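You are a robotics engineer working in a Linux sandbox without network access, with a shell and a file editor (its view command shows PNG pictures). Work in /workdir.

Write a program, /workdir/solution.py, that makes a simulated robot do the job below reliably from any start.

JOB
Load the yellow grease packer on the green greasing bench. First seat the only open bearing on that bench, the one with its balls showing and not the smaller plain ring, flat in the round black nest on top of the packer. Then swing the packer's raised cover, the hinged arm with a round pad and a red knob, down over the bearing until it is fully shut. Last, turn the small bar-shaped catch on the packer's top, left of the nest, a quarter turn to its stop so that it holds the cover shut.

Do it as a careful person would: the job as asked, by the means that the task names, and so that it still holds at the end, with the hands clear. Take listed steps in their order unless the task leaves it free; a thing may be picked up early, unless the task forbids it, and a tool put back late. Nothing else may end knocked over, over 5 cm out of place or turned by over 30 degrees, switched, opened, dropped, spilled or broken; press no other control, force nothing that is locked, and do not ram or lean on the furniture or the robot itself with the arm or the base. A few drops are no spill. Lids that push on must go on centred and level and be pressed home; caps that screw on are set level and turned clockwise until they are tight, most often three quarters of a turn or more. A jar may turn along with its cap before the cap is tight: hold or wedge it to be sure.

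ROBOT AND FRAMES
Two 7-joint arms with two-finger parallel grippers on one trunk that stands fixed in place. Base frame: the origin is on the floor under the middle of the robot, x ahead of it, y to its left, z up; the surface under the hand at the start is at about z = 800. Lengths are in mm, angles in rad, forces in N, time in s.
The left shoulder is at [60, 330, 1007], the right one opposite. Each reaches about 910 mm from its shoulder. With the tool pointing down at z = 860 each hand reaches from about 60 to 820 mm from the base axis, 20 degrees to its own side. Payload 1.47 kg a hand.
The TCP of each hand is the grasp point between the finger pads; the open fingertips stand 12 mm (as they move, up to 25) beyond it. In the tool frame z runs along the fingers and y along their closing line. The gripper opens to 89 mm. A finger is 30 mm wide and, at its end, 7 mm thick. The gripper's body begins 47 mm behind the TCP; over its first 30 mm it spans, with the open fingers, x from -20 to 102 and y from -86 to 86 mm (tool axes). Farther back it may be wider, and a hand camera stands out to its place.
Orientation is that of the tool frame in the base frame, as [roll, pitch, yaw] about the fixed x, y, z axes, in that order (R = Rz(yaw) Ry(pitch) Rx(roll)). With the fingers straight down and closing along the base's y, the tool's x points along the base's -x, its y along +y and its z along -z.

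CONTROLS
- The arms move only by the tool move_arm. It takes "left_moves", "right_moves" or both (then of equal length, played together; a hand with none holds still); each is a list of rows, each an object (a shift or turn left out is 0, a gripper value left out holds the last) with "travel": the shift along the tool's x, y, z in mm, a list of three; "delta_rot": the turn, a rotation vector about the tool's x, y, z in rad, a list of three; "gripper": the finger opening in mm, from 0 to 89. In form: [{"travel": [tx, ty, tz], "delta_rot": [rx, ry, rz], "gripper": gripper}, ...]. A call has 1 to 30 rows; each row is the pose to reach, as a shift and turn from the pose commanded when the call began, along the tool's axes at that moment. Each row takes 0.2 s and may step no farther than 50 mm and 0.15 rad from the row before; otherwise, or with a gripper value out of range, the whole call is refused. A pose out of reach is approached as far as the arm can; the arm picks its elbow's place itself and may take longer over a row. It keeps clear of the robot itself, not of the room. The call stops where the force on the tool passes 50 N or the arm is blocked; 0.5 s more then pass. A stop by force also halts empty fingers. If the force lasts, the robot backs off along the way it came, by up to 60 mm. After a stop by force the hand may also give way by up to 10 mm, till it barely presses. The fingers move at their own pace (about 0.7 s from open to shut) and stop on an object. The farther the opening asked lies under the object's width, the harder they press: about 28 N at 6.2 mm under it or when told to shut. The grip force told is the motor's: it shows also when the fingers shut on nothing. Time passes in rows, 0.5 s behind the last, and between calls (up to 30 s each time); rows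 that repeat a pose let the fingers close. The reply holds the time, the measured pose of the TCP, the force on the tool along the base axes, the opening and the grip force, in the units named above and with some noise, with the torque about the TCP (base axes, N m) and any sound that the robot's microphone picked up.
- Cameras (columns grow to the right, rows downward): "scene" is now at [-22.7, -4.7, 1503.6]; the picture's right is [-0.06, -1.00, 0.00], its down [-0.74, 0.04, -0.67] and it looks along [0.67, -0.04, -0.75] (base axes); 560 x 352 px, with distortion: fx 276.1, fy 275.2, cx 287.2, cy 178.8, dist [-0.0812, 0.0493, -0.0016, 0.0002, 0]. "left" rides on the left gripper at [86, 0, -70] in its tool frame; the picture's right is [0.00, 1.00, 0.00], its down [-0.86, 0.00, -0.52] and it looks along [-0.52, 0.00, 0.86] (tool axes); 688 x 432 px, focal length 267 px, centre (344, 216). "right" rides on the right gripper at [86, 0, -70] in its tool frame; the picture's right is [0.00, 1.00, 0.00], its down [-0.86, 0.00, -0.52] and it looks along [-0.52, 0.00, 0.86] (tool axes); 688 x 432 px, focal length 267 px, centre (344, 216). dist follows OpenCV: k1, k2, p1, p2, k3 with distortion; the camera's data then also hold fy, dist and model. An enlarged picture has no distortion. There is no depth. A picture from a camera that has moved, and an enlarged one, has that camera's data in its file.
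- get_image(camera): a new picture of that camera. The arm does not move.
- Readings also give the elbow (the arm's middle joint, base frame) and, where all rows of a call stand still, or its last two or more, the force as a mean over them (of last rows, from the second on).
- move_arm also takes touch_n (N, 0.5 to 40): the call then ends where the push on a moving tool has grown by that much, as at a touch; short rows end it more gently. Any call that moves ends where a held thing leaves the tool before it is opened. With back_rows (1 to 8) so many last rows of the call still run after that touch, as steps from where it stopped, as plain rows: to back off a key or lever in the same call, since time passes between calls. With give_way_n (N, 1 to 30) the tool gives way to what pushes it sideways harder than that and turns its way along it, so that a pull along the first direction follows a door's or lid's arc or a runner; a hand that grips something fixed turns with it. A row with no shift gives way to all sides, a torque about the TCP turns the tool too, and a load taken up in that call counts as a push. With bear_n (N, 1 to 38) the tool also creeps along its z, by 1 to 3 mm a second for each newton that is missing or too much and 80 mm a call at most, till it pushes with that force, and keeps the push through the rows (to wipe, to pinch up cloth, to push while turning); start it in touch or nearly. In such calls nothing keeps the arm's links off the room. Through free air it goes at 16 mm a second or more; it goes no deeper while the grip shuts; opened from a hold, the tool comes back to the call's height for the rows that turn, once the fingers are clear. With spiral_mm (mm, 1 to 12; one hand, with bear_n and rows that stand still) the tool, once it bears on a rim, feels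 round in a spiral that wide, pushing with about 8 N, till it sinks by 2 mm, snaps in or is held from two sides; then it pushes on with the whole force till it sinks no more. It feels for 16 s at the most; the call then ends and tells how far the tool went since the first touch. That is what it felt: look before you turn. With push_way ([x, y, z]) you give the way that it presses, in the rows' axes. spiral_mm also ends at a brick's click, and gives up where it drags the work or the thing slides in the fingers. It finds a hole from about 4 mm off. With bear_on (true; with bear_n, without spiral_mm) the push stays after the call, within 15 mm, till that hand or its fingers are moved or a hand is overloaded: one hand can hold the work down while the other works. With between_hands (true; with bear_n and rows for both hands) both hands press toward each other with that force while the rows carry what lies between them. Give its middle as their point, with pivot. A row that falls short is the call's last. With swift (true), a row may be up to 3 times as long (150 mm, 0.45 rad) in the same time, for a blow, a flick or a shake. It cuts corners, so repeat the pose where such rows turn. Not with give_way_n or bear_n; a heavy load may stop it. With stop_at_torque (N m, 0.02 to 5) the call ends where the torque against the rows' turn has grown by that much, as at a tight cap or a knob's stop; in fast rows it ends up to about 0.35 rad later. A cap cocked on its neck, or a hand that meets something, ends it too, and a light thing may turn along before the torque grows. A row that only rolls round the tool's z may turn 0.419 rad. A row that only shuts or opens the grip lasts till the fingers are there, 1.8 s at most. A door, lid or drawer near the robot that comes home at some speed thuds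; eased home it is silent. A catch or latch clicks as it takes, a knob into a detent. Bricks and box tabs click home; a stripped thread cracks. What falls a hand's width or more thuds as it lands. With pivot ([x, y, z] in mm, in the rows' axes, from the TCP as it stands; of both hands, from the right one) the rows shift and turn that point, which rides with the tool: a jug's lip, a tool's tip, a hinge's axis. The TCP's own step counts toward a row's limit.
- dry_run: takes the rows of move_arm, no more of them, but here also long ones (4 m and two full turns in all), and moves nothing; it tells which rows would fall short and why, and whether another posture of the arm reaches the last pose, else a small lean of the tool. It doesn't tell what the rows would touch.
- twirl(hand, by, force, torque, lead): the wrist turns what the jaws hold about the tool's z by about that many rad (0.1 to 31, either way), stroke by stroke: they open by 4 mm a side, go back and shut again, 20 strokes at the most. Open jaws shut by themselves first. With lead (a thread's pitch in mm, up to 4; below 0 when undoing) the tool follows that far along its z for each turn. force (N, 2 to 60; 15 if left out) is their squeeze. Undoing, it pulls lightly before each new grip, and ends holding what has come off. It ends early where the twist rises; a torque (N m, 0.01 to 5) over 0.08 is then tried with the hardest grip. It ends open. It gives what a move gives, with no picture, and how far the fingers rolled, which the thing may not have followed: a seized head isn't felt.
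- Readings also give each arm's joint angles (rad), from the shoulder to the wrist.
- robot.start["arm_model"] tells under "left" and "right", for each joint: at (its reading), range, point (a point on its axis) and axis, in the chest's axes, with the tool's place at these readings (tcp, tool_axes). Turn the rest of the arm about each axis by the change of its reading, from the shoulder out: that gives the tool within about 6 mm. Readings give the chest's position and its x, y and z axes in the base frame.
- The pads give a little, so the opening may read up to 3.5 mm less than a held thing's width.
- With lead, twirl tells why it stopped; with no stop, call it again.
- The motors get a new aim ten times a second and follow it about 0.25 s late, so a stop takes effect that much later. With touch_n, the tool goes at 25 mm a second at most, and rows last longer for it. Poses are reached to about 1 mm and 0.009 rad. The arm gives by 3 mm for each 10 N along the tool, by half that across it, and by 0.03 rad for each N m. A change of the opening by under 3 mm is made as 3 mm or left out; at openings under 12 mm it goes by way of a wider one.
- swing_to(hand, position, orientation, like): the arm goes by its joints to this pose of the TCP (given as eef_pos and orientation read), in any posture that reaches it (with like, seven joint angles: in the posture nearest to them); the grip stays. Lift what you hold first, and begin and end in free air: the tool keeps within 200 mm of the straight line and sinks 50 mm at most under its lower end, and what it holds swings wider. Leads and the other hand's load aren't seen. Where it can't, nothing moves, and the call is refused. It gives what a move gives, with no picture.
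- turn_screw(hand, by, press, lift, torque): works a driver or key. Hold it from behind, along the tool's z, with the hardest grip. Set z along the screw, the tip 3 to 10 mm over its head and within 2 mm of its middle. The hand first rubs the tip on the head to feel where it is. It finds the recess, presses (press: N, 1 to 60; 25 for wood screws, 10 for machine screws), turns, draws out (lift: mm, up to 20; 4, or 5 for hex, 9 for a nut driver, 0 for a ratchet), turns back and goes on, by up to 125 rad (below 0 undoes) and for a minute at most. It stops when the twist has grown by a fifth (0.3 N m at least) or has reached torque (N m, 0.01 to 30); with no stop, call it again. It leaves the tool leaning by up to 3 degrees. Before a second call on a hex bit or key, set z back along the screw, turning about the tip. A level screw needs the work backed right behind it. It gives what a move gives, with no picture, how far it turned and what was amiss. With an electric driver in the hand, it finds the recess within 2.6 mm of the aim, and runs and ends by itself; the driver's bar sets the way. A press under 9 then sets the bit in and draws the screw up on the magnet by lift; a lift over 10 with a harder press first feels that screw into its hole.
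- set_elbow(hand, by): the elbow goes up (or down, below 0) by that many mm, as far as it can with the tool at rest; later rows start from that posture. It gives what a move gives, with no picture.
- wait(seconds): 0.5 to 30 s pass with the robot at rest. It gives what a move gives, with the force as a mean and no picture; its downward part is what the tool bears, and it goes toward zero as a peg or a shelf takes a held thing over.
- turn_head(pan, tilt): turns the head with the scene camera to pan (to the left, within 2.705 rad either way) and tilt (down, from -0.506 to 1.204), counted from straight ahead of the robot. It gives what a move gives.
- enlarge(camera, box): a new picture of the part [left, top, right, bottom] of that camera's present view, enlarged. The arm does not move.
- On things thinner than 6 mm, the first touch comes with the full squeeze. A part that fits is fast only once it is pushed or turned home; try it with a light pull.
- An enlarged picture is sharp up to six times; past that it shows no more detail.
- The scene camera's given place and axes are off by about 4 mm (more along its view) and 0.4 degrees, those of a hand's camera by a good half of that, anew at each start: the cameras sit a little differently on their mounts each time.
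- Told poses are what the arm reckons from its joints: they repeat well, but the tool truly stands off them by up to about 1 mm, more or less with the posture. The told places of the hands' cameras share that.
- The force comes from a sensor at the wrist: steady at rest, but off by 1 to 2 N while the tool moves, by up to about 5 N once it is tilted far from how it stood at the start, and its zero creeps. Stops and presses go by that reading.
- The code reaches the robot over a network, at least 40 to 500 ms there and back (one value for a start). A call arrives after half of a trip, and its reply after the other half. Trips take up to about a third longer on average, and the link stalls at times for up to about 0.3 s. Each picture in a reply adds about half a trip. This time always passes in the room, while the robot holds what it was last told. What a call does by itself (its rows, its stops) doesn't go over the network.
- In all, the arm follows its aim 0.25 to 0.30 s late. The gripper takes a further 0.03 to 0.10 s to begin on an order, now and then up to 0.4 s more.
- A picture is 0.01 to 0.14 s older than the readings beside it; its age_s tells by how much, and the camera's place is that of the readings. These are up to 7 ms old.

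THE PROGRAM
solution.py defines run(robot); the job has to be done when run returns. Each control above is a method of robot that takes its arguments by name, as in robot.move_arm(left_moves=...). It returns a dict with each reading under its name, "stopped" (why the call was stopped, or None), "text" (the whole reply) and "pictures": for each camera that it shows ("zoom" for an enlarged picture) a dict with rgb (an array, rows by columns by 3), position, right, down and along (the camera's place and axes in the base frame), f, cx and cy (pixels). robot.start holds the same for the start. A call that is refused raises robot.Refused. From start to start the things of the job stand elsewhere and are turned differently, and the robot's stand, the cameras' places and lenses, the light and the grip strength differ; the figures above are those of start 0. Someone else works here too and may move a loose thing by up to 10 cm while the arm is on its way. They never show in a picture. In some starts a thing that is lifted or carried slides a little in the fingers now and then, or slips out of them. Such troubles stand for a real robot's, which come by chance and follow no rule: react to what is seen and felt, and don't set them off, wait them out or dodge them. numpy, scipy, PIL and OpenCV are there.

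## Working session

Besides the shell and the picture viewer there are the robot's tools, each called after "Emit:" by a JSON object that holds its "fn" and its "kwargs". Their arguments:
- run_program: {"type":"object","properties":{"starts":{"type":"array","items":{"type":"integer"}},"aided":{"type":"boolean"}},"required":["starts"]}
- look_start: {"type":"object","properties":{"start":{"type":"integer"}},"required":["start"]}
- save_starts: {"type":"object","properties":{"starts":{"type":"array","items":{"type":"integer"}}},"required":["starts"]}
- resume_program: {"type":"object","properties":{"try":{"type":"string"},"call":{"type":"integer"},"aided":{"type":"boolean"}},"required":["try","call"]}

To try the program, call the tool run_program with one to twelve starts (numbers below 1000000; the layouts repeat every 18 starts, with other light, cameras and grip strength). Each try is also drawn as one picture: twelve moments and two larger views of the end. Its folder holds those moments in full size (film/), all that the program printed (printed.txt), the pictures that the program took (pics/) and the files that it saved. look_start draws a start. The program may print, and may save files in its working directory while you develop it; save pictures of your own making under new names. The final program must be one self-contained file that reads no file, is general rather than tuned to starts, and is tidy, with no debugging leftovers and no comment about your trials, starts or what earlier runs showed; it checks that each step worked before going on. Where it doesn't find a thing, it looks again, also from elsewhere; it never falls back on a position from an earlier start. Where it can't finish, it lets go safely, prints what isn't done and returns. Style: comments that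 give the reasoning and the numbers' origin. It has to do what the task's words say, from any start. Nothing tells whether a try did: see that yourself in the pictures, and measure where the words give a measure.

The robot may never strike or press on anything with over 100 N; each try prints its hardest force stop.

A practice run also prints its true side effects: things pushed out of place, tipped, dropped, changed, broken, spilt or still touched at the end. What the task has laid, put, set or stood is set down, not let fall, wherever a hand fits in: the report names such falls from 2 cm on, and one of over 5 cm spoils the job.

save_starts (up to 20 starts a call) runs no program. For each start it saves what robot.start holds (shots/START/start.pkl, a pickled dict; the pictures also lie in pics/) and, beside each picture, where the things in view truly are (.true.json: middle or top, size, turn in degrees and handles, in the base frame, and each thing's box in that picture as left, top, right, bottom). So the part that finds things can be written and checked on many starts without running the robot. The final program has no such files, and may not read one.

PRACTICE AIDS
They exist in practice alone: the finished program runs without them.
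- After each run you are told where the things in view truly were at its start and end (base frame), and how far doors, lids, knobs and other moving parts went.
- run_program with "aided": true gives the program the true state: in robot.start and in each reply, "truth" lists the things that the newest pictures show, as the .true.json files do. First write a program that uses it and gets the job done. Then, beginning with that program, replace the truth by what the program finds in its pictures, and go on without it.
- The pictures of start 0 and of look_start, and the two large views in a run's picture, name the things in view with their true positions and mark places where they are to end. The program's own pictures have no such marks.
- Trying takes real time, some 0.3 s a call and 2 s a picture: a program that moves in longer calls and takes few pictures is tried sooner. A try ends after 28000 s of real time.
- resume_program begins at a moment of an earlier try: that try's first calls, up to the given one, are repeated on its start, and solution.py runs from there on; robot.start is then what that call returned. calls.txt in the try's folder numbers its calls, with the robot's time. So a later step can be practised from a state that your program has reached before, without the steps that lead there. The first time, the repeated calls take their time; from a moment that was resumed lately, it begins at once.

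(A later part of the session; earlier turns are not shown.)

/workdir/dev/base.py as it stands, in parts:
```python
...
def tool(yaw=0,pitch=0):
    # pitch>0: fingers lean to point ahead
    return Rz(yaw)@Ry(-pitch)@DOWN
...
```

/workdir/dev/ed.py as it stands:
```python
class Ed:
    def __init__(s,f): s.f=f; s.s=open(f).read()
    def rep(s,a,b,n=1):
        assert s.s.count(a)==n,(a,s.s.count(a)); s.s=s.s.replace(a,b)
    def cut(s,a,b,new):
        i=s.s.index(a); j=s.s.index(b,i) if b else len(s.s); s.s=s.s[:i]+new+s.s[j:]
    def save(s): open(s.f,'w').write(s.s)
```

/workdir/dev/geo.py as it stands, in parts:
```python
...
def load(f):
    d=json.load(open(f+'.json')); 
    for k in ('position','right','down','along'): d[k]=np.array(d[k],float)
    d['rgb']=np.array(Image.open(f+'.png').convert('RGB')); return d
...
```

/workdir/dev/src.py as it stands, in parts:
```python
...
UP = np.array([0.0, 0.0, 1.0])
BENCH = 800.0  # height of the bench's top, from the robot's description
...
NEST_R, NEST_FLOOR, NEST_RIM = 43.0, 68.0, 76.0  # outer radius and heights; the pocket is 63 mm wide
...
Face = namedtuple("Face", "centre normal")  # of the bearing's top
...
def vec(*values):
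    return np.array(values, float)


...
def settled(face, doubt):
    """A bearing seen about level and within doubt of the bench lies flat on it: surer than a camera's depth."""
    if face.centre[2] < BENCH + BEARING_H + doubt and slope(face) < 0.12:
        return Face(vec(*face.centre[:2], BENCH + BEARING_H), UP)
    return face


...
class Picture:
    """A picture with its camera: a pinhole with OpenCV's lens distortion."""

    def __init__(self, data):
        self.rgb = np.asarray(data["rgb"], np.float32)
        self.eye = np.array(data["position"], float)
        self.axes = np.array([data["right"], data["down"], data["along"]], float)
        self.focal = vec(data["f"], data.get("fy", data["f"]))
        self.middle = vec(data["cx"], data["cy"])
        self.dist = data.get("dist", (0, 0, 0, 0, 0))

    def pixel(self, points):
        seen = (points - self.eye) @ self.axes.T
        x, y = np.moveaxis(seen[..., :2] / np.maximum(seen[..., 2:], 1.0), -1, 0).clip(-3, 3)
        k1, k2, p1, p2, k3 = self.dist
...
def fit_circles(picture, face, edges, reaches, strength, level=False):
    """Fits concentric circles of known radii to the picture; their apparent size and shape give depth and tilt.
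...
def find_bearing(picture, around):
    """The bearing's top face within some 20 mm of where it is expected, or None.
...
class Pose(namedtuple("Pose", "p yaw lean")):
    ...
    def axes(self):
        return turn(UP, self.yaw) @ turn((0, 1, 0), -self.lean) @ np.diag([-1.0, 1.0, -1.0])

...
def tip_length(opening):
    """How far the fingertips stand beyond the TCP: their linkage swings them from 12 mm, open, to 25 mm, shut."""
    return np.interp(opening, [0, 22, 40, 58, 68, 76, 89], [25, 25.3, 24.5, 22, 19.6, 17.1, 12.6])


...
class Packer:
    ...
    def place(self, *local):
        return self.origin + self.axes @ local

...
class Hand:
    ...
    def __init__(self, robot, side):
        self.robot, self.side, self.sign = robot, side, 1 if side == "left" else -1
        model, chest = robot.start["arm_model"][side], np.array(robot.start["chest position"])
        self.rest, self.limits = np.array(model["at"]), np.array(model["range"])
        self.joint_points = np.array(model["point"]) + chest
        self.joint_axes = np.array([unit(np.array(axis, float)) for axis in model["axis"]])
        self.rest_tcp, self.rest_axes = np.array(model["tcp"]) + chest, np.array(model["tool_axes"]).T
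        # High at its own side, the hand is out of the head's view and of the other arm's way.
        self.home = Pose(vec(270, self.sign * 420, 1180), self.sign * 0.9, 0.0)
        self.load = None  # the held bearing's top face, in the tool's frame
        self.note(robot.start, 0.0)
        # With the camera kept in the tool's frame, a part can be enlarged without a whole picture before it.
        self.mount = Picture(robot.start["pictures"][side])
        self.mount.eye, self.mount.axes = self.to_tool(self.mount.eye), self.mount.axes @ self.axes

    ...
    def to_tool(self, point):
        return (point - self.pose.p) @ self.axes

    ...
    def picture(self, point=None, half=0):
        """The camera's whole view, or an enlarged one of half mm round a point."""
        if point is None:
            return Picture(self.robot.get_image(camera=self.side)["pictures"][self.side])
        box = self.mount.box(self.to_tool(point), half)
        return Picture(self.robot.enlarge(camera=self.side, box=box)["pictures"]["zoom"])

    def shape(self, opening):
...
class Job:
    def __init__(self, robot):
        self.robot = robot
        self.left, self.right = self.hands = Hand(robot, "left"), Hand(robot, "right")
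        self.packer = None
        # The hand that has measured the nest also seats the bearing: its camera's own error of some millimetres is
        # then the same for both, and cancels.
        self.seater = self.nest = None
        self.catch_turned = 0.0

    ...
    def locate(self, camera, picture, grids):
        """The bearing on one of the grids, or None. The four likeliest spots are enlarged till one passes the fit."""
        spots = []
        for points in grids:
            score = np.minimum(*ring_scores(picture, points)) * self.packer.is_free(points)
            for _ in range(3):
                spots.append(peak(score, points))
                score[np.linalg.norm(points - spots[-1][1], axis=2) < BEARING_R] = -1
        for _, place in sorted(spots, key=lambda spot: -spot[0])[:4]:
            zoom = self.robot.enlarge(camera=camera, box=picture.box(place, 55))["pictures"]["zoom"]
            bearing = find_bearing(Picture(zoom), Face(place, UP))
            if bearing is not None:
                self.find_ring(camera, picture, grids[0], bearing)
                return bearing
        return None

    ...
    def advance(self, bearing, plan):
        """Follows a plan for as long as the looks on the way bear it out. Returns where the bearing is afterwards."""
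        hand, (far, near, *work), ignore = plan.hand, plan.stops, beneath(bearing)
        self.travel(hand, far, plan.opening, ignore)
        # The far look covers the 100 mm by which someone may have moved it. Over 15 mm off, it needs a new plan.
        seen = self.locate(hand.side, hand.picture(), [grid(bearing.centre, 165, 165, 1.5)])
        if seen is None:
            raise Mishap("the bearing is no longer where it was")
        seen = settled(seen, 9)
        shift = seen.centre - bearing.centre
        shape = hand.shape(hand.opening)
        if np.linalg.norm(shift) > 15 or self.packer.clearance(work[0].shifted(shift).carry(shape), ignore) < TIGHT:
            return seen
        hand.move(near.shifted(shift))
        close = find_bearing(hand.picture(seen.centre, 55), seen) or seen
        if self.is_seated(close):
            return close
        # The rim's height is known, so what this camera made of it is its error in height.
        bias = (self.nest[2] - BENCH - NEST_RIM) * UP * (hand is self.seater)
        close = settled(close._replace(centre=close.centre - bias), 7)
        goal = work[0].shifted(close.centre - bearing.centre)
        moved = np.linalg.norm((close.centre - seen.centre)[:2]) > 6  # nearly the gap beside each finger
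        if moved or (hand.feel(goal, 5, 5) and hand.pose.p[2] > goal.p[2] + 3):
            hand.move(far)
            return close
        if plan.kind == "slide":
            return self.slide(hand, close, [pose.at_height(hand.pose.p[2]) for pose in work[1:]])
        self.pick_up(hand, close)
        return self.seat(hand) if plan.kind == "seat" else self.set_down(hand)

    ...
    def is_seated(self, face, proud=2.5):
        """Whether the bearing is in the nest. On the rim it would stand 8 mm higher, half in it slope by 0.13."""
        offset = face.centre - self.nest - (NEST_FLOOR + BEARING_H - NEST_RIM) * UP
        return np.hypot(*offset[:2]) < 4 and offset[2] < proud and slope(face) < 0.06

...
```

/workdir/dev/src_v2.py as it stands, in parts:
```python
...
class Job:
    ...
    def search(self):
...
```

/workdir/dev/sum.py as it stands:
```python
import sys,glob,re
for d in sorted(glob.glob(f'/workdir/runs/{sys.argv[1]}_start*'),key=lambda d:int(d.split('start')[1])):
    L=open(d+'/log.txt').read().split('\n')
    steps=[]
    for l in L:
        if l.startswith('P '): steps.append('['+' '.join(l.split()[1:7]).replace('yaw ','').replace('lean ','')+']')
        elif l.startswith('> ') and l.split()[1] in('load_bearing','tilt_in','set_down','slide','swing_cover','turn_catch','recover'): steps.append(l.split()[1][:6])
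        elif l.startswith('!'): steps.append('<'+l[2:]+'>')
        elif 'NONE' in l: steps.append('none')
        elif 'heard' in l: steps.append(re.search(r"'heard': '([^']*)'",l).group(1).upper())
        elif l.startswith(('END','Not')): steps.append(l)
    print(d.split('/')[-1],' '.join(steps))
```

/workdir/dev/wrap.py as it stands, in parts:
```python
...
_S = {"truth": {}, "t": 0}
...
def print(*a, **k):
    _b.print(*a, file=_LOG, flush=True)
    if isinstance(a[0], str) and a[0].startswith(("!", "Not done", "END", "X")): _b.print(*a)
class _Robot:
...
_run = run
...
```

View /workdir/runs/040_start30018/film.png

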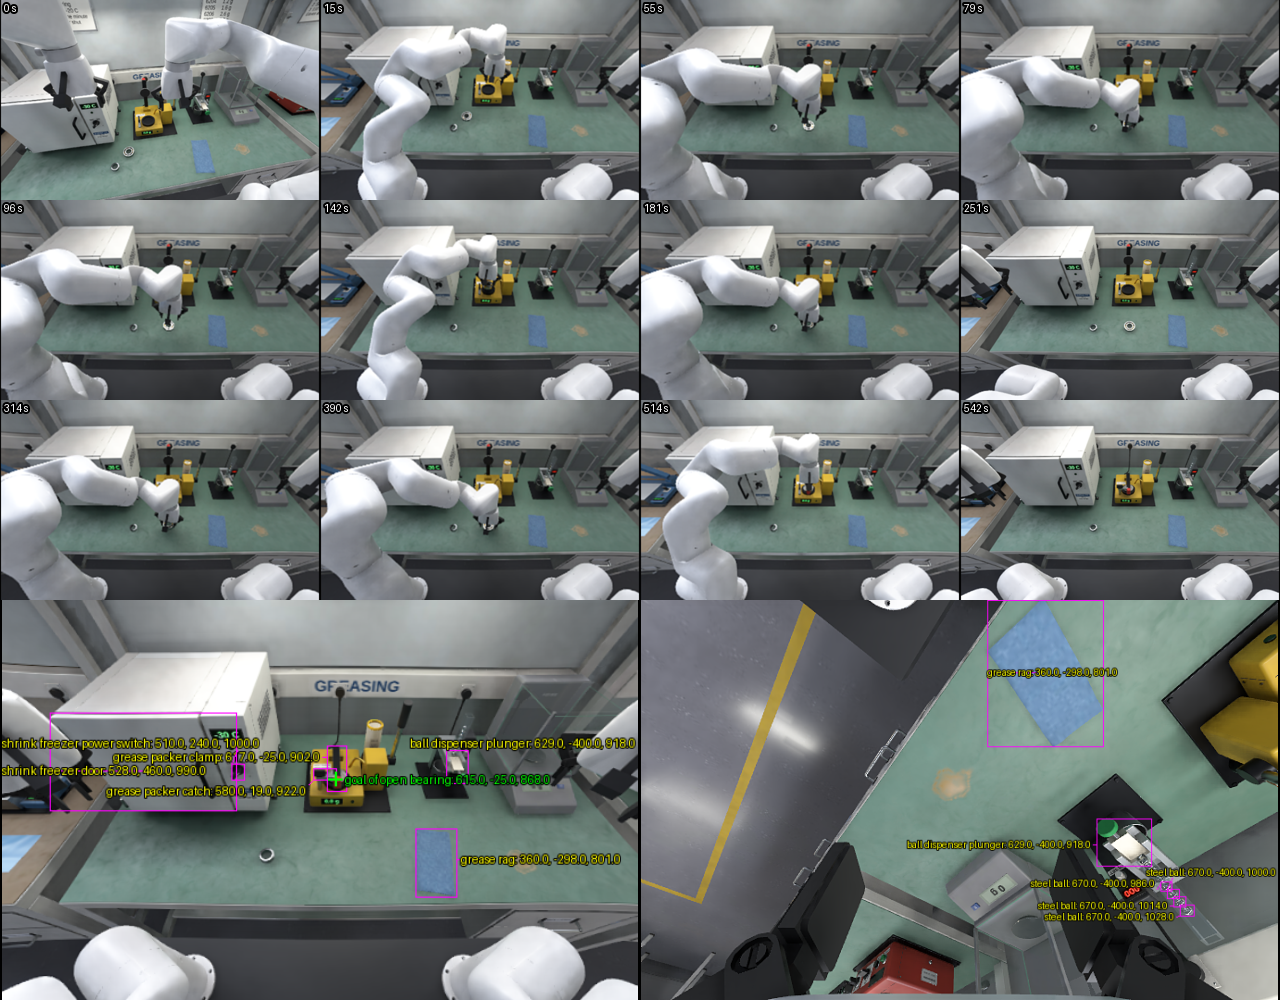

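```bash
cd /workdir && python3 - <<'EOF'
import json,numpy as np
from PIL import Image
exec(open('/workdir/dev/src.py').read())
np.set_printoptions(suppress=True,precision=1,linewidth=200)
d='runs/040_start30018/pics/'
def pic(n):
    j=json.load(open(d+n+'_zoom.json')); j['rgb']=np.array(Image.open(d+n+'_zoom.png').convert('RGB')); return Picture(j)
p=pic('013'); rim,s=fit_circles(p,Face(vec(612,-23,882),UP),[(NEST_R,0)],(7,4,2,1.2),into_yellow,level=True); print('rim',rim.centre,s)
for n in ('028','050','139','296'):
    p=pic(n); f=find_bearing(p,Face(p.eye+vec(85,-19,-78),UP))
    tcpz=p.eye[2]-70
    print(n,'underside beyond TCP',round(tcpz-(f.centre[2]-16),1),'needed',round(tip_length(62)+3,1))
EOF
awk '{printf "%s:%s:%s  ",$1,$2,substr($4,1,4)} NR%12==0{print ""}' runs/040_start30018/calls.txt | sed -n '4,5p;11,12p;17,19p'
```

```text
rim [610.8 -23.5 883. ] 1.0
028 underside beyond TCP 22.7 needed 24.0
050 underside beyond TCP 23.1 needed 24.0
139 underside beyond TCP 22.3 needed 24.0
296 underside beyond TCP 28.8 needed 24.0
37:67.4:move  38:68.9:move  39:71.5:move  40:71.9:enla  41:73.3:enla  42:79.0:move  43:81.3:move  44:83.1:move  45:84.5:move  46:88.6:move  47:90.0:turn  48:90.4:get_  
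49:91.3:enla  50:96.4:move  51:96.8:get_  52:97.5:enla  53:99.2:move  54:99.6:enla  55:102.2:move  56:103.9:move  57:105.2:move  58:107.2:move  59:108.7:move  60:111.3:move  
121:220.4:move  122:220.8:enla  123:223.5:move  124:225.2:move  125:226.6:move  126:228.5:move  127:230.2:move  128:232.8:move  129:233.3:enla  130:234.8:enla  131:240.5:move  132:241.3:move  
133:243.0:move  134:244.3:move  135:249.3:move  136:250.8:turn  137:251.2:get_  138:252.0:enla  139:257.6:move  140:258.0:get_  141:258.7:enla  142:260.6:move  143:261.0:enla  144:264.2:move  
193:355.0:move  194:355.4:enla  195:358.8:move  196:360.7:move  197:362.2:move  198:364.1:move  199:365.7:move  200:368.3:move  201:368.7:enla  202:370.3:enla  203:376.0:move  204:378.9:move  
205:380.6:move  206:382.1:move  207:383.4:move  208:383.8:get_  209:384.5:enla  210:386.6:move  211:387.0:enla  212:389.6:move  213:391.5:move  214:392.9:move  215:394.9:move  216:396.4:move  
217:398.9:move  218:399.4:enla  219:400.5:enla  220:405.4:move  221:407.1:move  222:408.5:move  223:412.4:move  224:413.8:turn  225:414.2:get_  226:415.1:enla  227:419.8:move  228:420.2:get_  
```

```bash
cd /workdir && python3 - <<'EOF'
import glob,re,numpy as np
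np.set_printoptions(suppress=True,precision=1,linewidth=200)
E={}
for f in sorted(glob.glob('runs/0[23]*_start*/log.txt')):
    for l in open(f):
        if l.startswith('N measure'):
            v=np.array([float(x) for x in re.search(r'\[(.*?)\]',l).group(1).split()])
            t=np.array([round((v[0]-15)/50)*50+15, round((v[1]-25)/50)*50+25, 876])
            E[f.split('start')[1].split('/')[0]]=v-t
A=np.array(list(E.values())); print(len(A),'mean',A.mean(0),'sd',A.std(0),'min',A.min(0),'max',A.max(0))
for k in range(3): print(np.sort(A[:,k]))
EOF
grep -n "bias\|self.nest\|settled(" dev/src.py
```

```text
55 mean [-0.3  0.3 -0. ] sd [1.6 1.6 2.4] min [-4.1 -3.7 -5.5] max [3.1 4.4 4.9]
[-4.1 -3.7 -3.6 -2.7 -2.5 -2.5 -2.2 -2.1 -1.7 -1.7 -1.5 -1.4 -1.4 -1.3 -1.2 -1.1 -1.1 -1.  -0.9 -0.8 -0.7 -0.6 -0.5 -0.5 -0.3 -0.1 -0.1  0.   0.   0.   0.1  0.1  0.2  0.2  0.3  0.3  0.3  0.3  0.4
  0.4  0.6  0.7  0.8  0.9  1.1  1.1  1.4  1.4  1.5  1.5  1.9  2.1  2.6  2.8  3.1]
[-3.7 -2.5 -2.1 -1.8 -1.8 -1.5 -1.4 -1.3 -1.1 -1.  -0.9 -0.9 -0.7 -0.7 -0.7 -0.6 -0.5 -0.5 -0.5 -0.5 -0.4 -0.3 -0.3 -0.3 -0.2 -0.2 -0.1  0.1  0.1  0.3  0.4  0.5  0.6  0.6  0.7  1.   1.   1.1  1.2
  1.2  1.3  1.3  1.3  1.4  1.4  1.5  1.6  1.8  1.9  2.   2.4  2.4  3.3  4.4  4.4]
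[-5.5 -4.9 -4.6 -4.5 -3.3 -3.1 -2.8 -2.7 -2.4 -2.3 -2.2 -2.2 -2.  -1.9 -1.8 -1.7 -1.7 -1.3 -0.9 -0.8 -0.7 -0.6 -0.4 -0.3 -0.3 -0.2 -0.1 -0.1  0.1  0.1  0.2  0.2  0.5  0.5  0.7  1.   1.4  1.4  1.5
  1.5  1.8  1.8  2.   2.3  2.4  2.7  2.8  2.8  2.9  3.1  3.3  3.4  3.5  4.1  4.9]
90:def settled(face, doubt):
584:        self.seater = self.nest = None
688:        self.seater, self.nest = hand, rim.centre
738:                centre, normal = settled(bearing, 22)
792:        seen = settled(seen, 9)
802:        bias = (self.nest[2] - BENCH - NEST_RIM) * UP * (hand is self.seater)
803:        close = settled(close._replace(centre=close.centre - bias), 7)
852:        return settled(bearing, 15)
858:        offset = face.centre - self.nest - (NEST_FLOOR + BEARING_H - NEST_RIM) * UP
873:        self.travel(hand, holding(foot, self.nest + 18 * UP, yaw, 0.0))
880:            self.tilt_in(hand, self.nest + offset * aside, yaw)
885:                seen = find_bearing(hand.picture(self.nest, 60), seen)
```

```bash
cd /workdir && cp dev/src.py dev/src_v4.py && python3 - <<'EOF'
import sys; sys.path.insert(0,'dev')
from ed import Ed
e=Ed('dev/src.py')
e.rep('''    """A picture with its camera: a pinhole with OpenCV's lens distortion."""

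    def __init__(self, data):
        self.rgb = np.asarray(data["rgb"], np.float32)
        self.eye = np.array(data["position"], float)
''','''    """A picture with its camera: a pinhole with OpenCV's lens distortion, at its told place plus a correction."""

    def __init__(self, data, correction=0.0):
        self.rgb = np.asarray(data["rgb"], np.float32)
        self.correction = correction
        self.eye = np.array(data["position"], float) + correction
''')
e.rep('''        self.load = None  # the held bearing's top face, in the tool's frame
''','''        self.load = None  # the held bearing's top face, in the tool's frame
        self.depth_error = 0.0  # how much farther along the tool its camera sits than told, once that is measured
''')
e.rep('''        if point is None:
            return Picture(self.robot.get_image(camera=self.side)["pictures"][self.side])
        box = self.mount.box(self.to_tool(point), half)
        return Picture(self.robot.enlarge(camera=self.side, box=box)["pictures"]["zoom"])
''','''        correction = self.depth_error * self.axes[:, 2]
        if point is None:
            return Picture(self.robot.get_image(camera=self.side)["pictures"][self.side], correction)
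        box = self.mount.box(self.to_tool(point - correction), half)
        return Picture(self.robot.enlarge(camera=self.side, box=box)["pictures"]["zoom"], correction)
''')
e.rep('''        self.seater, self.nest = hand, rim.centre
''','''        # The rim's height is known, so what the camera made of it shows its error along the tool.
        self.seater, self.nest = hand, packer.place(0, 0, NEST_RIM)
        hand.depth_error = rim.centre[2] - self.nest[2]
''')
e.rep("bearing = find_bearing(Picture(zoom), Face(place, UP))","bearing = find_bearing(Picture(zoom, picture.correction), Face(place, UP))")
e.rep('''        seen = settled(seen, 9)
''','''        seen = settled(seen)
''')
e.rep('''        close = find_bearing(hand.picture(seen.centre, 55), seen) or seen
        if self.is_seated(close):
            return close
        # The rim's height is known, so what this camera made of it is its error in height.
        bias = (self.nest[2] - BENCH - NEST_RIM) * UP * (hand is self.seater)
        close = settled(close._replace(centre=close.centre - bias), 7)
''','''        close = settled(find_bearing(hand.picture(seen.centre, 55), seen) or seen)
        if self.is_seated(close):
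            return close
''')
e.rep("return settled(bearing, 15)","return settled(bearing)")
e.rep('''def settled(face, doubt):
    """A bearing seen about level and within doubt of the bench lies flat on it: surer than a camera's depth."""
''','''def settled(face, doubt=12.0):
    """A bearing seen about level and within doubt of the bench lies flat on it: surer than a camera's depth.

    12 mm is more than a hand's camera errs by, and less than the 16 mm it would gain by lying on the plain ring.
    """
''')
e.rep("centre, normal = settled(bearing, 22)","centre, normal = settled(bearing, doubt=22)")
e.rep('''        # The hand that has measured the nest also seats the bearing: its camera's own error of some millimetres is
        # then the same for both, and cancels.''','''        # The hand that has measured the nest also seats the bearing: its camera's sideways error of some millimetres
        # is then the same for both, and cancels.''')
e.save()
EOF
awk 'length>120' dev/src.py
cat > dev/exp_bias.py <<'EOF'

# ---- adds an error to the told places of the hands' cameras (tool axes), by the start's number
import os as _os
def run(robot):
    k = round(robot.start["right_eef_pos"][0] * 10) % 2
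    E = BIAS
    class R:
        Refused = robot.Refused
        def __init__(s): s.start = s.fix(robot.start, None)
        def fix(s, rep, cam):
            for name, p in (rep.get("pictures") or {}).items():
                side = cam if name == "zoom" else name
                if side in E:
                    r, d, a = (np.array(p[n]) for n in ("right", "down", "along"))
                    x, z = -0.857 * d - 0.515 * a, -0.515 * d + 0.857 * a
                    p["position"] = (np.array(p["position"]) + E[side][0] * x + E[side][1] * r + E[side][2] * z).tolist()
            return rep
        def __getattr__(s, n):
            return lambda **kw: s.fix(getattr(robot, n)(**kw), kw.get("camera"))
    _run(_Robot(R())); print("END t", _S["t"])
EOF
sed -i '/k = round/d' dev/exp_bias.py
(cat dev/src.py dev/wrap.py; echo 'BIAS={"left":(2,-2,-7),"right":(-2,2,-7)}'; cat dev/exp_bias.py) > solution.py
```

```text
(no output)
```

Emit:
{"fn": "run_program", "kwargs": {"starts": [30013,30012,30016]}}

```text
start 30013: the program ran to its end; ended at 191 s after 84 calls; force stops 0; side effects: none; picture: runs/041_start30013/film.png
truly, at the start (base frame, mm): open bearing middle [660.0, 143.0, 808.0], turned 155.0 degrees; grease packer nest top [615.0, -25.0, 868.0], turned -90.0 degrees; grease packer clamp middle [741.0, -25.0, 1009.0], turned to 95.0 degrees (shut 0.0, open 95.0); grease packer catch middle [571.0, 28.0, 922.0], turned to 90.0 degrees (shut 0.0, open 90.0); grease pump lever middle [640.0, -200.0, 1024.0], turned to -0.0 degrees (shut 0.0, open 50.0); shrink freezer power switch middle [510.0, 240.0, 1000.0], turned to 90.0 degrees (shut 0.0, open 90.0); steel ball middle [670.0, -400.0, 1028.0], turned 90.0 degrees
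truly, at the end (base frame, mm): open bearing middle [615.0, -24.0, 876.0], turned 131.0 degrees; grease packer nest top [615.0, -25.0, 868.0], turned -90.0 degrees; grease packer clamp middle [617.0, -25.0, 902.0], turned to 0.2 degrees (shut 0.0, open 95.0); grease packer catch middle [580.0, 19.0, 922.0], turned to -0.0 degrees (shut 0.0, open 90.0); shrink freezer door middle [528.0, 460.0, 990.0], turned to 0.0 degrees (shut 0.0, open 115.0); shrink freezer power switch middle [510.0, 240.0, 1000.0], turned to 90.0 degrees (shut 0.0, open 90.0); grease rag middle [360.0, -298.0, 801.0], its own corners [[270.0, -232.0, 801.0], [271.0, -233.0, 803.0], [466.0, -272.0, 802.0], [466.0, -269.0, 801.0]], 53% lying open; steel ball middle [670.0, -400.0, 1028.0], turned 90.0 degrees; steel ball middle [670.0, -400.0, 1014.0], turned 90.0 degrees; steel ball middle [670.0, -400.0, 1000.0], turned 90.0 degrees; steel ball middle [670.0, -400.0, 986.0], turned 90.0 degrees; ball dispenser plunger middle [629.0, -400.0, 918.0], slid to -0.0 (shut 0.0, open 23.0)
truly, parts that move: grease packer clamp turns from 0 (shut) to 95 (open) degrees: 95 at the start, 0.2 to 95 on the way, 0.2 at the end; grease packer catch turns from 0 (shut) to 90 (open) degrees: 90 at the start, -0 to 90 on the way, -0 at the end; grease pump lever turns from 0 (shut) to 50 (open) degrees: -0 at the start, -0 to -0 on the way, -0 at the end; shrink freezer power switch turns from 0 (shut) to 90 (open) degrees: 90 at the start, 90 to 90 on the way, 90 at the end; shrink freezer door turns from 0 (shut) to 115 (open) degrees: 0 at the start, 0 to 0 on the way, 0 at the end; ball dispenser plunger slides from 0 (shut) to 23 (open) mm: -0 at the start, -0 to -0 on the way, -0 at the end; inner ring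 turns from 0 (shut) to 360 (open) degrees: 0 at the start, 0 to 0 on the way, 0 at the end; inner ring turns from 0 (shut) to 360 (open) degrees: -8.4 at the start, -8.4 to -8.4 on the way, -8.4 at the end
END t 190.3

start 30012: the program ran to its end; ended at 148 s after 71 calls; force stops 0; side effects: none; picture: runs/041_start30012/film.png
truly, at the start (base frame, mm): open bearing middle [528.0, 228.0, 808.0], turned 16.0 degrees; grease packer nest top [665.0, -25.0, 868.0], turned -90.0 degrees; grease packer clamp middle [791.0, -25.0, 1009.0], turned to 95.0 degrees (shut 0.0, open 95.0); grease packer catch middle [621.0, 28.0, 922.0], turned to 90.0 degrees (shut 0.0, open 90.0); shrink freezer power switch middle [560.0, 240.0, 1000.0], turned to 90.0 degrees (shut 0.0, open 90.0); shrink freezer door middle [578.0, 460.0, 990.0], turned to 0.0 degrees (shut 0.0, open 115.0); inner ring middle [420.0, 277.0, 808.0], turned 78.0 degrees
truly, at the end (base frame, mm): open bearing middle [665.0, -25.0, 876.0], turned 18.0 degrees; grease packer nest top [665.0, -25.0, 868.0], turned -90.0 degrees; grease packer clamp middle [667.0, -25.0, 902.0], turned to 0.2 degrees (shut 0.0, open 95.0); grease packer catch middle [630.0, 19.0, 922.0], turned to -0.0 degrees (shut 0.0, open 90.0); shrink freezer door middle [578.0, 460.0, 990.0], turned to 0.0 degrees (shut 0.0, open 115.0); shrink freezer power switch middle [560.0, 240.0, 1000.0], turned to 90.0 degrees (shut 0.0, open 90.0); grease rag middle [410.0, -298.0, 801.0], its own corners [[320.0, -232.0, 801.0], [321.0, -233.0, 803.0], [516.0, -272.0, 802.0], [516.0, -269.0, 801.0]], 53% lying open; inner ring middle [420.0, 277.0, 808.0], turned 78.0 degrees
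truly, parts that move: grease packer clamp turns from 0 (shut) to 95 (open) degrees: 95 at the start, 0.2 to 95 on the way, 0.2 at the end; grease packer catch turns from 0 (shut) to 90 (open) degrees: 90 at the start, -0 to 90 on the way, -0 at the end; shrink freezer power switch turns from 0 (shut) to 90 (open) degrees: 90 at the start, 90 to 90 on the way, 90 at the end; shrink freezer door turns from 0 (shut) to 115 (open) degrees: 0 at the start, 0 to 0 on the way, 0 at the end; grease pump lever turns from 0 (shut) to 50 (open) degrees: -0 at the start, -0 to -0 on the way, -0 at the end; inner ring turns from 0 (shut) to 360 (open) degrees: 0 at the start, -1.8 to 0 on the way, -1.8 at the end; ball dispenser plunger slides from 0 (shut) to 23 (open) mm: -0 at the start, -0 to -0 on the way, -0 at the end; inner ring turns from 0 (shut) to 360 (open) degrees: 0 at the start, 0 to 0 on the way, 0 at the end
END t 148.3

start 30016: the program ran to its end; ended at 123 s after 58 calls; force stops 0; side effects: none; picture: runs/041_start30016/film.png
truly, at the start (base frame, mm): open bearing middle [247.0, -178.0, 808.0], turned 153.0 degrees; grease packer nest top [565.0, -25.0, 868.0], turned -90.0 degrees; grease packer clamp middle [691.0, -25.0, 1009.0], turned to 95.0 degrees (shut 0.0, open 95.0); grease packer catch middle [521.0, 28.0, 922.0], turned to 90.0 degrees (shut 0.0, open 90.0); shrink freezer power switch middle [460.0, 240.0, 1000.0], turned to 90.0 degrees (shut 0.0, open 90.0); grease pump lever middle [590.0, -200.0, 1024.0], turned to -0.0 degrees (shut 0.0, open 50.0)
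truly, at the end (base frame, mm): open bearing middle [564.0, -24.0, 876.0], turned 149.0 degrees; grease packer nest top [565.0, -25.0, 868.0], turned -90.0 degrees; grease packer clamp middle [567.0, -25.0, 902.0], turned to 0.2 degrees (shut 0.0, open 95.0); grease packer catch middle [530.0, 19.0, 922.0], turned to 0.0 degrees (shut 0.0, open 90.0); shrink freezer door middle [478.0, 460.0, 990.0], turned to 0.0 degrees (shut 0.0, open 115.0); shrink freezer power switch middle [460.0, 240.0, 1000.0], turned to 90.0 degrees (shut 0.0, open 90.0); steel ball middle [620.0, -400.0, 1028.0], turned 90.0 degrees; steel ball middle [620.0, -400.0, 1014.0], turned 90.0 degrees; steel ball middle [620.0, -400.0, 1000.0], turned 90.0 degrees; steel ball middle [620.0, -400.0, 986.0], turned 90.0 degrees; grease rag middle [310.0, -298.0, 801.0], its own corners [[220.0, -232.0, 801.0], [221.0, -233.0, 803.0], [416.0, -272.0, 802.0], [416.0, -269.0, 801.0]], 53% lying open; ball dispenser plunger middle [579.0, -400.0, 918.0], slid to -0.0 (shut 0.0, open 23.0); steel ball middle [620.0, -400.0, 972.0], turned 90.0 degrees; steel ball middle [620.0, -400.0, 959.0], turned 90.0 degrees; grease pump lever middle [590.0, -200.0, 1024.0], turned to -0.0 degrees (shut 0.0, open 50.0); steel ball middle [620.0, -400.0, 945.0], turned 90.0 degrees
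truly, parts that move: grease packer clamp turns from 0 (shut) to 95 (open) degrees: 95 at the start, 0.2 to 95 on the way, 0.2 at the end; grease packer catch turns from 0 (shut) to 90 (open) degrees: 90 at the start, -0 to 90 on the way, 0 at the end; shrink freezer power switch turns from 0 (shut) to 90 (open) degrees: 90 at the start, 90 to 90 on the way, 90 at the end; grease pump lever turns from 0 (shut) to 50 (open) degrees: -0 at the start, -0 to -0 on the way, -0 at the end; shrink freezer door turns from 0 (shut) to 115 (open) degrees: 0 at the start, 0 to 0 on the way, 0 at the end; ball dispenser plunger slides from 0 (shut) to 23 (open) mm: -0 at the start, -0 to -0 on the way, -0 at the end; inner ring turns from 0 (shut) to 360 (open) degrees: 0 at the start, 0 to 0 on the way, 0 at the end; inner ring turns from 0 (shut) to 360 (open) degrees: 0 at the start, 0 to 0 on the way, 0 at the end
END t 122.4
```

```bash
cd /workdir && r=$(ls runs | tail -1 | cut -c1-3); python3 dev/sum.py $r; grep -h "^N measure" runs/${r}_*/log.txt; grep -h -m3 "^V" runs/${r}_*/log.txt | cut -c1-100; (cat dev/src.py dev/wrap.py; echo 'BIAS={"left":(-2,2,7),"right":(2,-2,7)}'; cat dev/exp_bias.py) > solution.py
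```

```text
041_start30012 load_b [relay right -0.15 0.40] set_do [seat right -0.15 0.00] tilt_i swing_ turn_c CLICK END t 148.3
041_start30013 load_b none [slide right 0.35 0.50] none slide [relay left 0.15 0.60] set_do [seat left -0.15 0.00] tilt_i swing_ turn_c CLICK END t 190.3
041_start30016 load_b [seat right -0.15 0.00] tilt_i swing_ turn_c CLICK END t 122.4
N measure_nest [669.2 -24.3 876. ] yaw -0.08 [0.67, 1.0] err None
N measure_nest [610.  -28.3 876. ] yaw -0.15 [0.97, 1.0] err None
N measure_nest [566.2 -22.  876. ] yaw 0.00 [0.98, 1.0] err None
V #7 bearing [535.6 230.6 801.3] n [-0.025, 0.005] [0.81] d925 err None tilt None
V #14 bearing [533.1 229.1 817.2] n [-0.007, 0.003] [0.89] d197 err None tilt None
V #16 bearing [533.7 228.8 817. ] n [-0.012, -0.003] [0.84] d139 err None tilt None
V #7 bearing NONE around [451.5 133.  816. ] [0.38, 0.35, 0.33, 0.35, 0.38, 0.39, 0.33, 0.34, 0.32] 
V #8 bearing [665.2 140.6 806.8] n [-0.001, 0.008] [0.81] d989 err None tilt None
V #18 bearing [661.7 145.8 823.1] n [-0.007, -0.012] [0.58, 0.88] d205 err None tilt None
V #7 bearing [ 256.6 -169.5  807.5] n [-0.001, 0.002] [0.93] d767 err None tilt None
V #14 bearing [ 249.2 -175.5  814.8] n [-0.021, 0.01] [0.95] d193 err None tilt None
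V #16 bearing [ 248.7 -175.2  816.8] n [-0.003, 0.003] [0.93] d141 err None tilt None
```

Emit:
{"fn": "run_program", "kwargs": {"starts": [30013,30022,30018]}}

```text
start 30013: the program ran to its end; ended at 186 s after 83 calls; force stops 0; side effects: none; picture: runs/042_start30013/film.png
truly, at the start (base frame, mm): open bearing middle [660.0, 143.0, 808.0], turned 155.0 degrees; grease packer nest top [615.0, -25.0, 868.0], turned -90.0 degrees; grease packer clamp middle [741.0, -25.0, 1009.0], turned to 95.0 degrees (shut 0.0, open 95.0); grease packer catch middle [571.0, 28.0, 922.0], turned to 90.0 degrees (shut 0.0, open 90.0); grease pump lever middle [640.0, -200.0, 1024.0], turned to -0.0 degrees (shut 0.0, open 50.0); shrink freezer power switch middle [510.0, 240.0, 1000.0], turned to 90.0 degrees (shut 0.0, open 90.0); steel ball middle [670.0, -400.0, 1028.0], turned 90.0 degrees
truly, at the end (base frame, mm): open bearing middle [615.0, -24.0, 876.0], turned 131.0 degrees; grease packer nest top [615.0, -25.0, 868.0], turned -90.0 degrees; grease packer clamp middle [617.0, -25.0, 902.0], turned to 0.2 degrees (shut 0.0, open 95.0); grease packer catch middle [580.0, 19.0, 922.0], turned to 0.0 degrees (shut 0.0, open 90.0); shrink freezer door middle [528.0, 460.0, 990.0], turned to 0.0 degrees (shut 0.0, open 115.0); shrink freezer power switch middle [510.0, 240.0, 1000.0], turned to 90.0 degrees (shut 0.0, open 90.0); grease rag middle [360.0, -298.0, 801.0], its own corners [[270.0, -232.0, 801.0], [271.0, -233.0, 803.0], [466.0, -272.0, 802.0], [466.0, -269.0, 801.0]], 53% lying open; steel ball middle [670.0, -400.0, 1028.0], turned 90.0 degrees; steel ball middle [670.0, -400.0, 1014.0], turned 90.0 degrees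; steel ball middle [670.0, -400.0, 1000.0], turned 90.0 degrees; steel ball middle [670.0, -400.0, 986.0], turned 90.0 degrees; ball dispenser plunger middle [629.0, -400.0, 918.0], slid to -0.0 (shut 0.0, open 23.0); steel ball middle [670.0, -400.0, 972.0], turned 90.0 degrees
truly, parts that move: grease packer clamp turns from 0 (shut) to 95 (open) degrees: 95 at the start, 0.2 to 95 on the way, 0.2 at the end; grease packer catch turns from 0 (shut) to 90 (open) degrees: 90 at the start, -0 to 90 on the way, 0 at the end; grease pump lever turns from 0 (shut) to 50 (open) degrees: -0 at the start, -0 to -0 on the way, -0 at the end; shrink freezer power switch turns from 0 (shut) to 90 (open) degrees: 90 at the start, 90 to 90 on the way, 90 at the end; shrink freezer door turns from 0 (shut) to 115 (open) degrees: 0 at the start, 0 to 0 on the way, 0 at the end; ball dispenser plunger slides from 0 (shut) to 23 (open) mm: -0 at the start, -0 to -0 on the way, -0 at the end; inner ring turns from 0 (shut) to 360 (open) degrees: 0 at the start, 0 to 1.3 on the way, 1.3 at the end; inner ring turns from 0 (shut) to 360 (open) degrees: -15.7 at the start, -15.7 to -15.7 on the way, -15.7 at the end
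END t 185.7

start 30022: the program ran to its end; ended at 143 s after 73 calls; force stops 0; side effects: none; picture: runs/042_start30022/film.png
truly, at the start (base frame, mm): open bearing middle [409.0, 244.0, 808.0], turned 57.0 degrees; grease packer nest top [565.0, 25.0, 868.0], turned -90.0 degrees; grease packer clamp middle [691.0, 25.0, 1009.0], turned to 95.0 degrees (shut 0.0, open 95.0); grease packer catch middle [521.0, 78.0, 922.0], turned to 90.0 degrees (shut 0.0, open 90.0); grease pump lever middle [590.0, -150.0, 1024.0], turned to -0.0 degrees (shut 0.0, open 50.0); shrink freezer power switch middle [460.0, 290.0, 1000.0], turned to 90.0 degrees (shut 0.0, open 90.0); steel ball middle [620.0, -350.0, 1028.0], turned 90.0 degrees; steel ball middle [620.0, -350.0, 1014.0], turned 90.0 degrees; steel ball middle [620.0, -350.0, 1000.0], turned 90.0 degrees; steel ball middle [620.0, -350.0, 986.0], turned 90.0 degrees; steel ball middle [620.0, -350.0, 972.0], turned 90.0 degrees; steel ball middle [620.0, -350.0, 959.0], turned 90.0 degrees; ball dispenser plunger middle [579.0, -350.0, 918.0], slid to -0.0 (shut 0.0, open 23.0); steel ball middle [620.0, -350.0, 945.0], turned 90.0 degrees; shrink freezer door middle [477.0, 510.0, 990.0], turned to 0.0 degrees (shut 0.0, open 115.0); grease rag middle [310.0, -248.0, 801.0], its own corners [[220.0, -182.0, 801.0], [221.0, -183.0, 803.0], [416.0, -222.0, 802.0], [416.0, -219.0, 801.0]], 53% lying open
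truly, at the end (base frame, mm): open bearing middle [564.0, 24.0, 876.0], turned 65.0 degrees; grease packer nest top [565.0, 25.0, 868.0], turned -90.0 degrees; grease packer clamp middle [567.0, 25.0, 902.0], turned to 0.2 degrees (shut 0.0, open 95.0); grease packer catch middle [530.0, 69.0, 922.0], turned to -0.0 degrees (shut 0.0, open 90.0); shrink freezer power switch middle [460.0, 290.0, 1000.0], turned to 90.0 degrees (shut 0.0, open 90.0); shrink freezer door middle [477.0, 510.0, 990.0], turned to 0.0 degrees (shut 0.0, open 115.0); steel ball middle [620.0, -350.0, 1028.0], turned 90.0 degrees; steel ball middle [620.0, -350.0, 1014.0], turned 90.0 degrees; steel ball middle [620.0, -350.0, 1000.0], turned 90.0 degrees; steel ball middle [620.0, -350.0, 986.0], turned 90.0 degrees; inner ring middle [320.0, 254.0, 808.0], turned 78.0 degrees; ball dispenser plunger middle [579.0, -350.0, 918.0], slid to -0.0 (shut 0.0, open 23.0); steel ball middle [620.0, -350.0, 972.0], turned 90.0 degrees; grease rag middle [310.0, -248.0, 801.0], its own corners [[220.0, -182.0, 801.0], [221.0, -183.0, 803.0], [416.0, -222.0, 802.0], [416.0, -219.0, 801.0]], 53% lying open; steel ball middle [620.0, -350.0, 959.0], turned 90.0 degrees; steel ball middle [620.0, -350.0, 945.0], turned 90.0 degrees
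truly, parts that move: grease packer clamp turns from 0 (shut) to 95 (open) degrees: 95 at the start, 0.2 to 95 on the way, 0.2 at the end; grease packer catch turns from 0 (shut) to 90 (open) degrees: 90 at the start, -0 to 90 on the way, -0 at the end; grease pump lever turns from 0 (shut) to 50 (open) degrees: -0 at the start, -0 to -0 on the way, -0 at the end; shrink freezer power switch turns from 0 (shut) to 90 (open) degrees: 90 at the start, 90 to 90 on the way, 90 at the end; ball dispenser plunger slides from 0 (shut) to 23 (open) mm: -0 at the start, -0 to -0 on the way, -0 at the end; shrink freezer door turns from 0 (shut) to 115 (open) degrees: 0 at the start, 0 to 0 on the way, 0 at the end; inner ring turns from 0 (shut) to 360 (open) degrees: -0 at the start, -0 to -0 on the way, -0 at the end; ball dispenser reset button slides from 0 (shut) to 4 (open) mm: -0 at the start, -0 to -0 on the way, -0 at the end
END t 143.1

start 30018: the program ran to its end; ended at 114 s after 57 calls; force stops 0; side effects: none; picture: runs/042_start30018/film.png
truly, at the start (base frame, mm): open bearing middle [448.0, 105.0, 808.0], turned 111.0 degrees; grease packer nest top [615.0, -25.0, 868.0], turned -90.0 degrees; grease packer clamp middle [741.0, -25.0, 1009.0], turned to 95.0 degrees (shut 0.0, open 95.0); grease packer catch middle [571.0, 28.0, 922.0], turned to 90.0 degrees (shut 0.0, open 90.0); shrink freezer power switch middle [510.0, 240.0, 1000.0], turned to 90.0 degrees (shut 0.0, open 90.0); grease pump lever middle [640.0, -200.0, 1024.0], turned to -0.0 degrees (shut 0.0, open 50.0); grease rag middle [360.0, -298.0, 801.0], its own corners [[270.0, -232.0, 801.0], [271.0, -233.0, 803.0], [466.0, -272.0, 802.0], [466.0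, -269.0, 801.0]], 53% lying open; shrink freezer door middle [528.0, 460.0, 990.0], turned to 0.0 degrees (shut 0.0, open 115.0); steel ball middle [670.0, -400.0, 1028.0], turned 90.0 degrees; inner ring middle [370.0, 174.0, 808.0], turned 78.0 degrees; steel ball middle [670.0, -400.0, 1014.0], turned 90.0 degrees; steel ball middle [670.0, -400.0, 1000.0], turned 90.0 degrees
truly, at the end (base frame, mm): open bearing middle [614.0, -25.0, 876.0], turned 106.0 degrees; grease packer nest top [615.0, -25.0, 868.0], turned -90.0 degrees; grease packer clamp middle [617.0, -25.0, 902.0], turned to 0.2 degrees (shut 0.0, open 95.0); grease packer catch middle [580.0, 19.0, 922.0], turned to 0.0 degrees (shut 0.0, open 90.0); shrink freezer door middle [528.0, 460.0, 990.0], turned to 0.0 degrees (shut 0.0, open 115.0); shrink freezer power switch middle [510.0, 240.0, 1000.0], turned to 90.0 degrees (shut 0.0, open 90.0); grease rag middle [360.0, -298.0, 801.0], its own corners [[270.0, -232.0, 801.0], [271.0, -233.0, 803.0], [466.0, -272.0, 802.0], [466.0, -269.0, 801.0]], 53% lying open; steel ball middle [670.0, -400.0, 1028.0], turned 90.0 degrees; steel ball middle [670.0, -400.0, 1014.0], turned 90.0 degrees; steel ball middle [670.0, -400.0, 1000.0], turned 90.0 degrees; steel ball middle [670.0, -400.0, 986.0], turned 90.0 degrees; ball dispenser plunger middle [629.0, -400.0, 918.0], slid to -0.0 (shut 0.0, open 23.0)
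truly, parts that move: grease packer clamp turns from 0 (shut) to 95 (open) degrees: 95 at the start, 0.2 to 95 on the way, 0.2 at the end; grease packer catch turns from 0 (shut) to 90 (open) degrees: 90 at the start, -0 to 90 on the way, 0 at the end; shrink freezer power switch turns from 0 (shut) to 90 (open) degrees: 90 at the start, 90 to 90 on the way, 90 at the end; grease pump lever turns from 0 (shut) to 50 (open) degrees: -0 at the start, -0 to -0 on the way, -0 at the end; shrink freezer door turns from 0 (shut) to 115 (open) degrees: 0 at the start, 0 to 0 on the way, 0 at the end; ball dispenser plunger slides from 0 (shut) to 23 (open) mm: -0 at the start, -0 to -0 on the way, -0 at the end; inner ring turns from 0 (shut) to 360 (open) degrees: 0 at the start, 0 to 0 on the way, 0 at the end; ball dispenser reset button slides from 0 (shut) to 4 (open) mm: -0 at the start, -0 to -0 on the way, -0 at the end
END t 114.1
```

```bash
cd /workdir && r=$(ls runs | tail -1 | cut -c1-3); python3 dev/sum.py $r; grep -h "^N measure" runs/${r}_*/log.txt; cp dev/src.py dev/final.py; cp dev/src.py solution.py; md5sum solution.py
```

```text
042_start30013 load_b [slide right 0.30 0.50] slide [relay left 0.15 0.40] set_do [seat left -0.15 0.00] tilt_i swing_ turn_c CLICK END t 185.7
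042_start30018 load_b [seat left -0.15 0.00] tilt_i swing_ turn_c CLICK END t 114.1
042_start30022 load_b [relay left -0.15 0.40] [relay left -0.45 0.20] set_do [seat left -0.15 0.00] tilt_i swing_ turn_c CLICK END t 143.1
N measure_nest [615.  -25.1 876. ] yaw -0.08 [0.9, 1.0] err None
N measure_nest [613.2 -22.1 876. ] yaw -0.25 [0.78, 0.99] err None
N measure_nest [570.  26. 876.] yaw -0.06 [0.87, 1.0] err None
1ad95552a96d9da23e5ac3eb740583a7  solution.py
```

Emit:
{"fn": "run_program", "kwargs": {"starts": [30018]}}

```text
start 30018: the program ran to its end; ended at 119 s after 57 calls; force stops 0; side effects: none; picture: runs/043_start30018/film.png
truly, at the start (base frame, mm): open bearing middle [448.0, 105.0, 808.0], turned 111.0 degrees; grease packer nest top [615.0, -25.0, 868.0], turned -90.0 degrees; grease packer clamp middle [741.0, -25.0, 1009.0], turned to 95.0 degrees (shut 0.0, open 95.0); grease packer catch middle [571.0, 28.0, 922.0], turned to 90.0 degrees (shut 0.0, open 90.0); shrink freezer power switch middle [510.0, 240.0, 1000.0], turned to 90.0 degrees (shut 0.0, open 90.0); grease pump lever middle [640.0, -200.0, 1024.0], turned to -0.0 degrees (shut 0.0, open 50.0); grease rag middle [360.0, -298.0, 801.0], its own corners [[270.0, -232.0, 801.0], [271.0, -233.0, 803.0], [466.0, -272.0, 802.0], [466.0, -269.0, 801.0]], 53% lying open; shrink freezer door middle [528.0, 460.0, 990.0], turned to 0.0 degrees (shut 0.0, open 115.0); steel ball middle [670.0, -400.0, 1028.0], turned 90.0 degrees; inner ring middle [370.0, 174.0, 808.0], turned 78.0 degrees; steel ball middle [670.0, -400.0, 1014.0], turned 90.0 degrees; steel ball middle [670.0, -400.0, 1000.0], turned 90.0 degrees
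truly, at the end (base frame, mm): open bearing middle [614.0, -26.0, 876.0], turned 95.0 degrees; grease packer nest top [615.0, -25.0, 868.0], turned -90.0 degrees; grease packer clamp middle [617.0, -25.0, 902.0], turned to 0.2 degrees (shut 0.0, open 95.0); grease packer catch middle [580.0, 19.0, 922.0], turned to -0.0 degrees (shut 0.0, open 90.0); shrink freezer door middle [528.0, 460.0, 990.0], turned to 0.0 degrees (shut 0.0, open 115.0); shrink freezer power switch middle [510.0, 240.0, 1000.0], turned to 90.0 degrees (shut 0.0, open 90.0); grease rag middle [360.0, -298.0, 801.0], its own corners [[270.0, -232.0, 801.0], [271.0, -233.0, 803.0], [466.0, -272.0, 802.0], [466.0, -269.0, 801.0]], 53% lying open; steel ball middle [670.0, -400.0, 1028.0], turned 90.0 degrees; steel ball middle [670.0, -400.0, 1014.0], turned 90.0 degrees; steel ball middle [670.0, -400.0, 1000.0], turned 90.0 degrees; steel ball middle [670.0, -400.0, 986.0], turned 90.0 degrees; ball dispenser plunger middle [629.0, -400.0, 918.0], slid to -0.0 (shut 0.0, open 23.0)
truly, parts that move: grease packer clamp turns from 0 (shut) to 95 (open) degrees: 95 at the start, 0.2 to 95 on the way, 0.2 at the end; grease packer catch turns from 0 (shut) to 90 (open) degrees: 90 at the start, -0 to 90 on the way, -0 at the end; shrink freezer power switch turns from 0 (shut) to 90 (open) degrees: 90 at the start, 90 to 90 on the way, 90 at the end; grease pump lever turns from 0 (shut) to 50 (open) degrees: -0 at the start, -0 to -0 on the way, -0 at the end; shrink freezer door turns from 0 (shut) to 115 (open) degrees: 0 at the start, 0 to 0 on the way, 0 at the end; ball dispenser plunger slides from 0 (shut) to 23 (open) mm: -0 at the start, -0 to -0 on the way, -0 at the end; inner ring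 turns from 0 (shut) to 360 (open) degrees: 0 at the start, 0 to 0 on the way, 0 at the end; ball dispenser reset button slides from 0 (shut) to 4 (open) mm: -0 at the start, -0 to -0 on the way, -0 at the end
```

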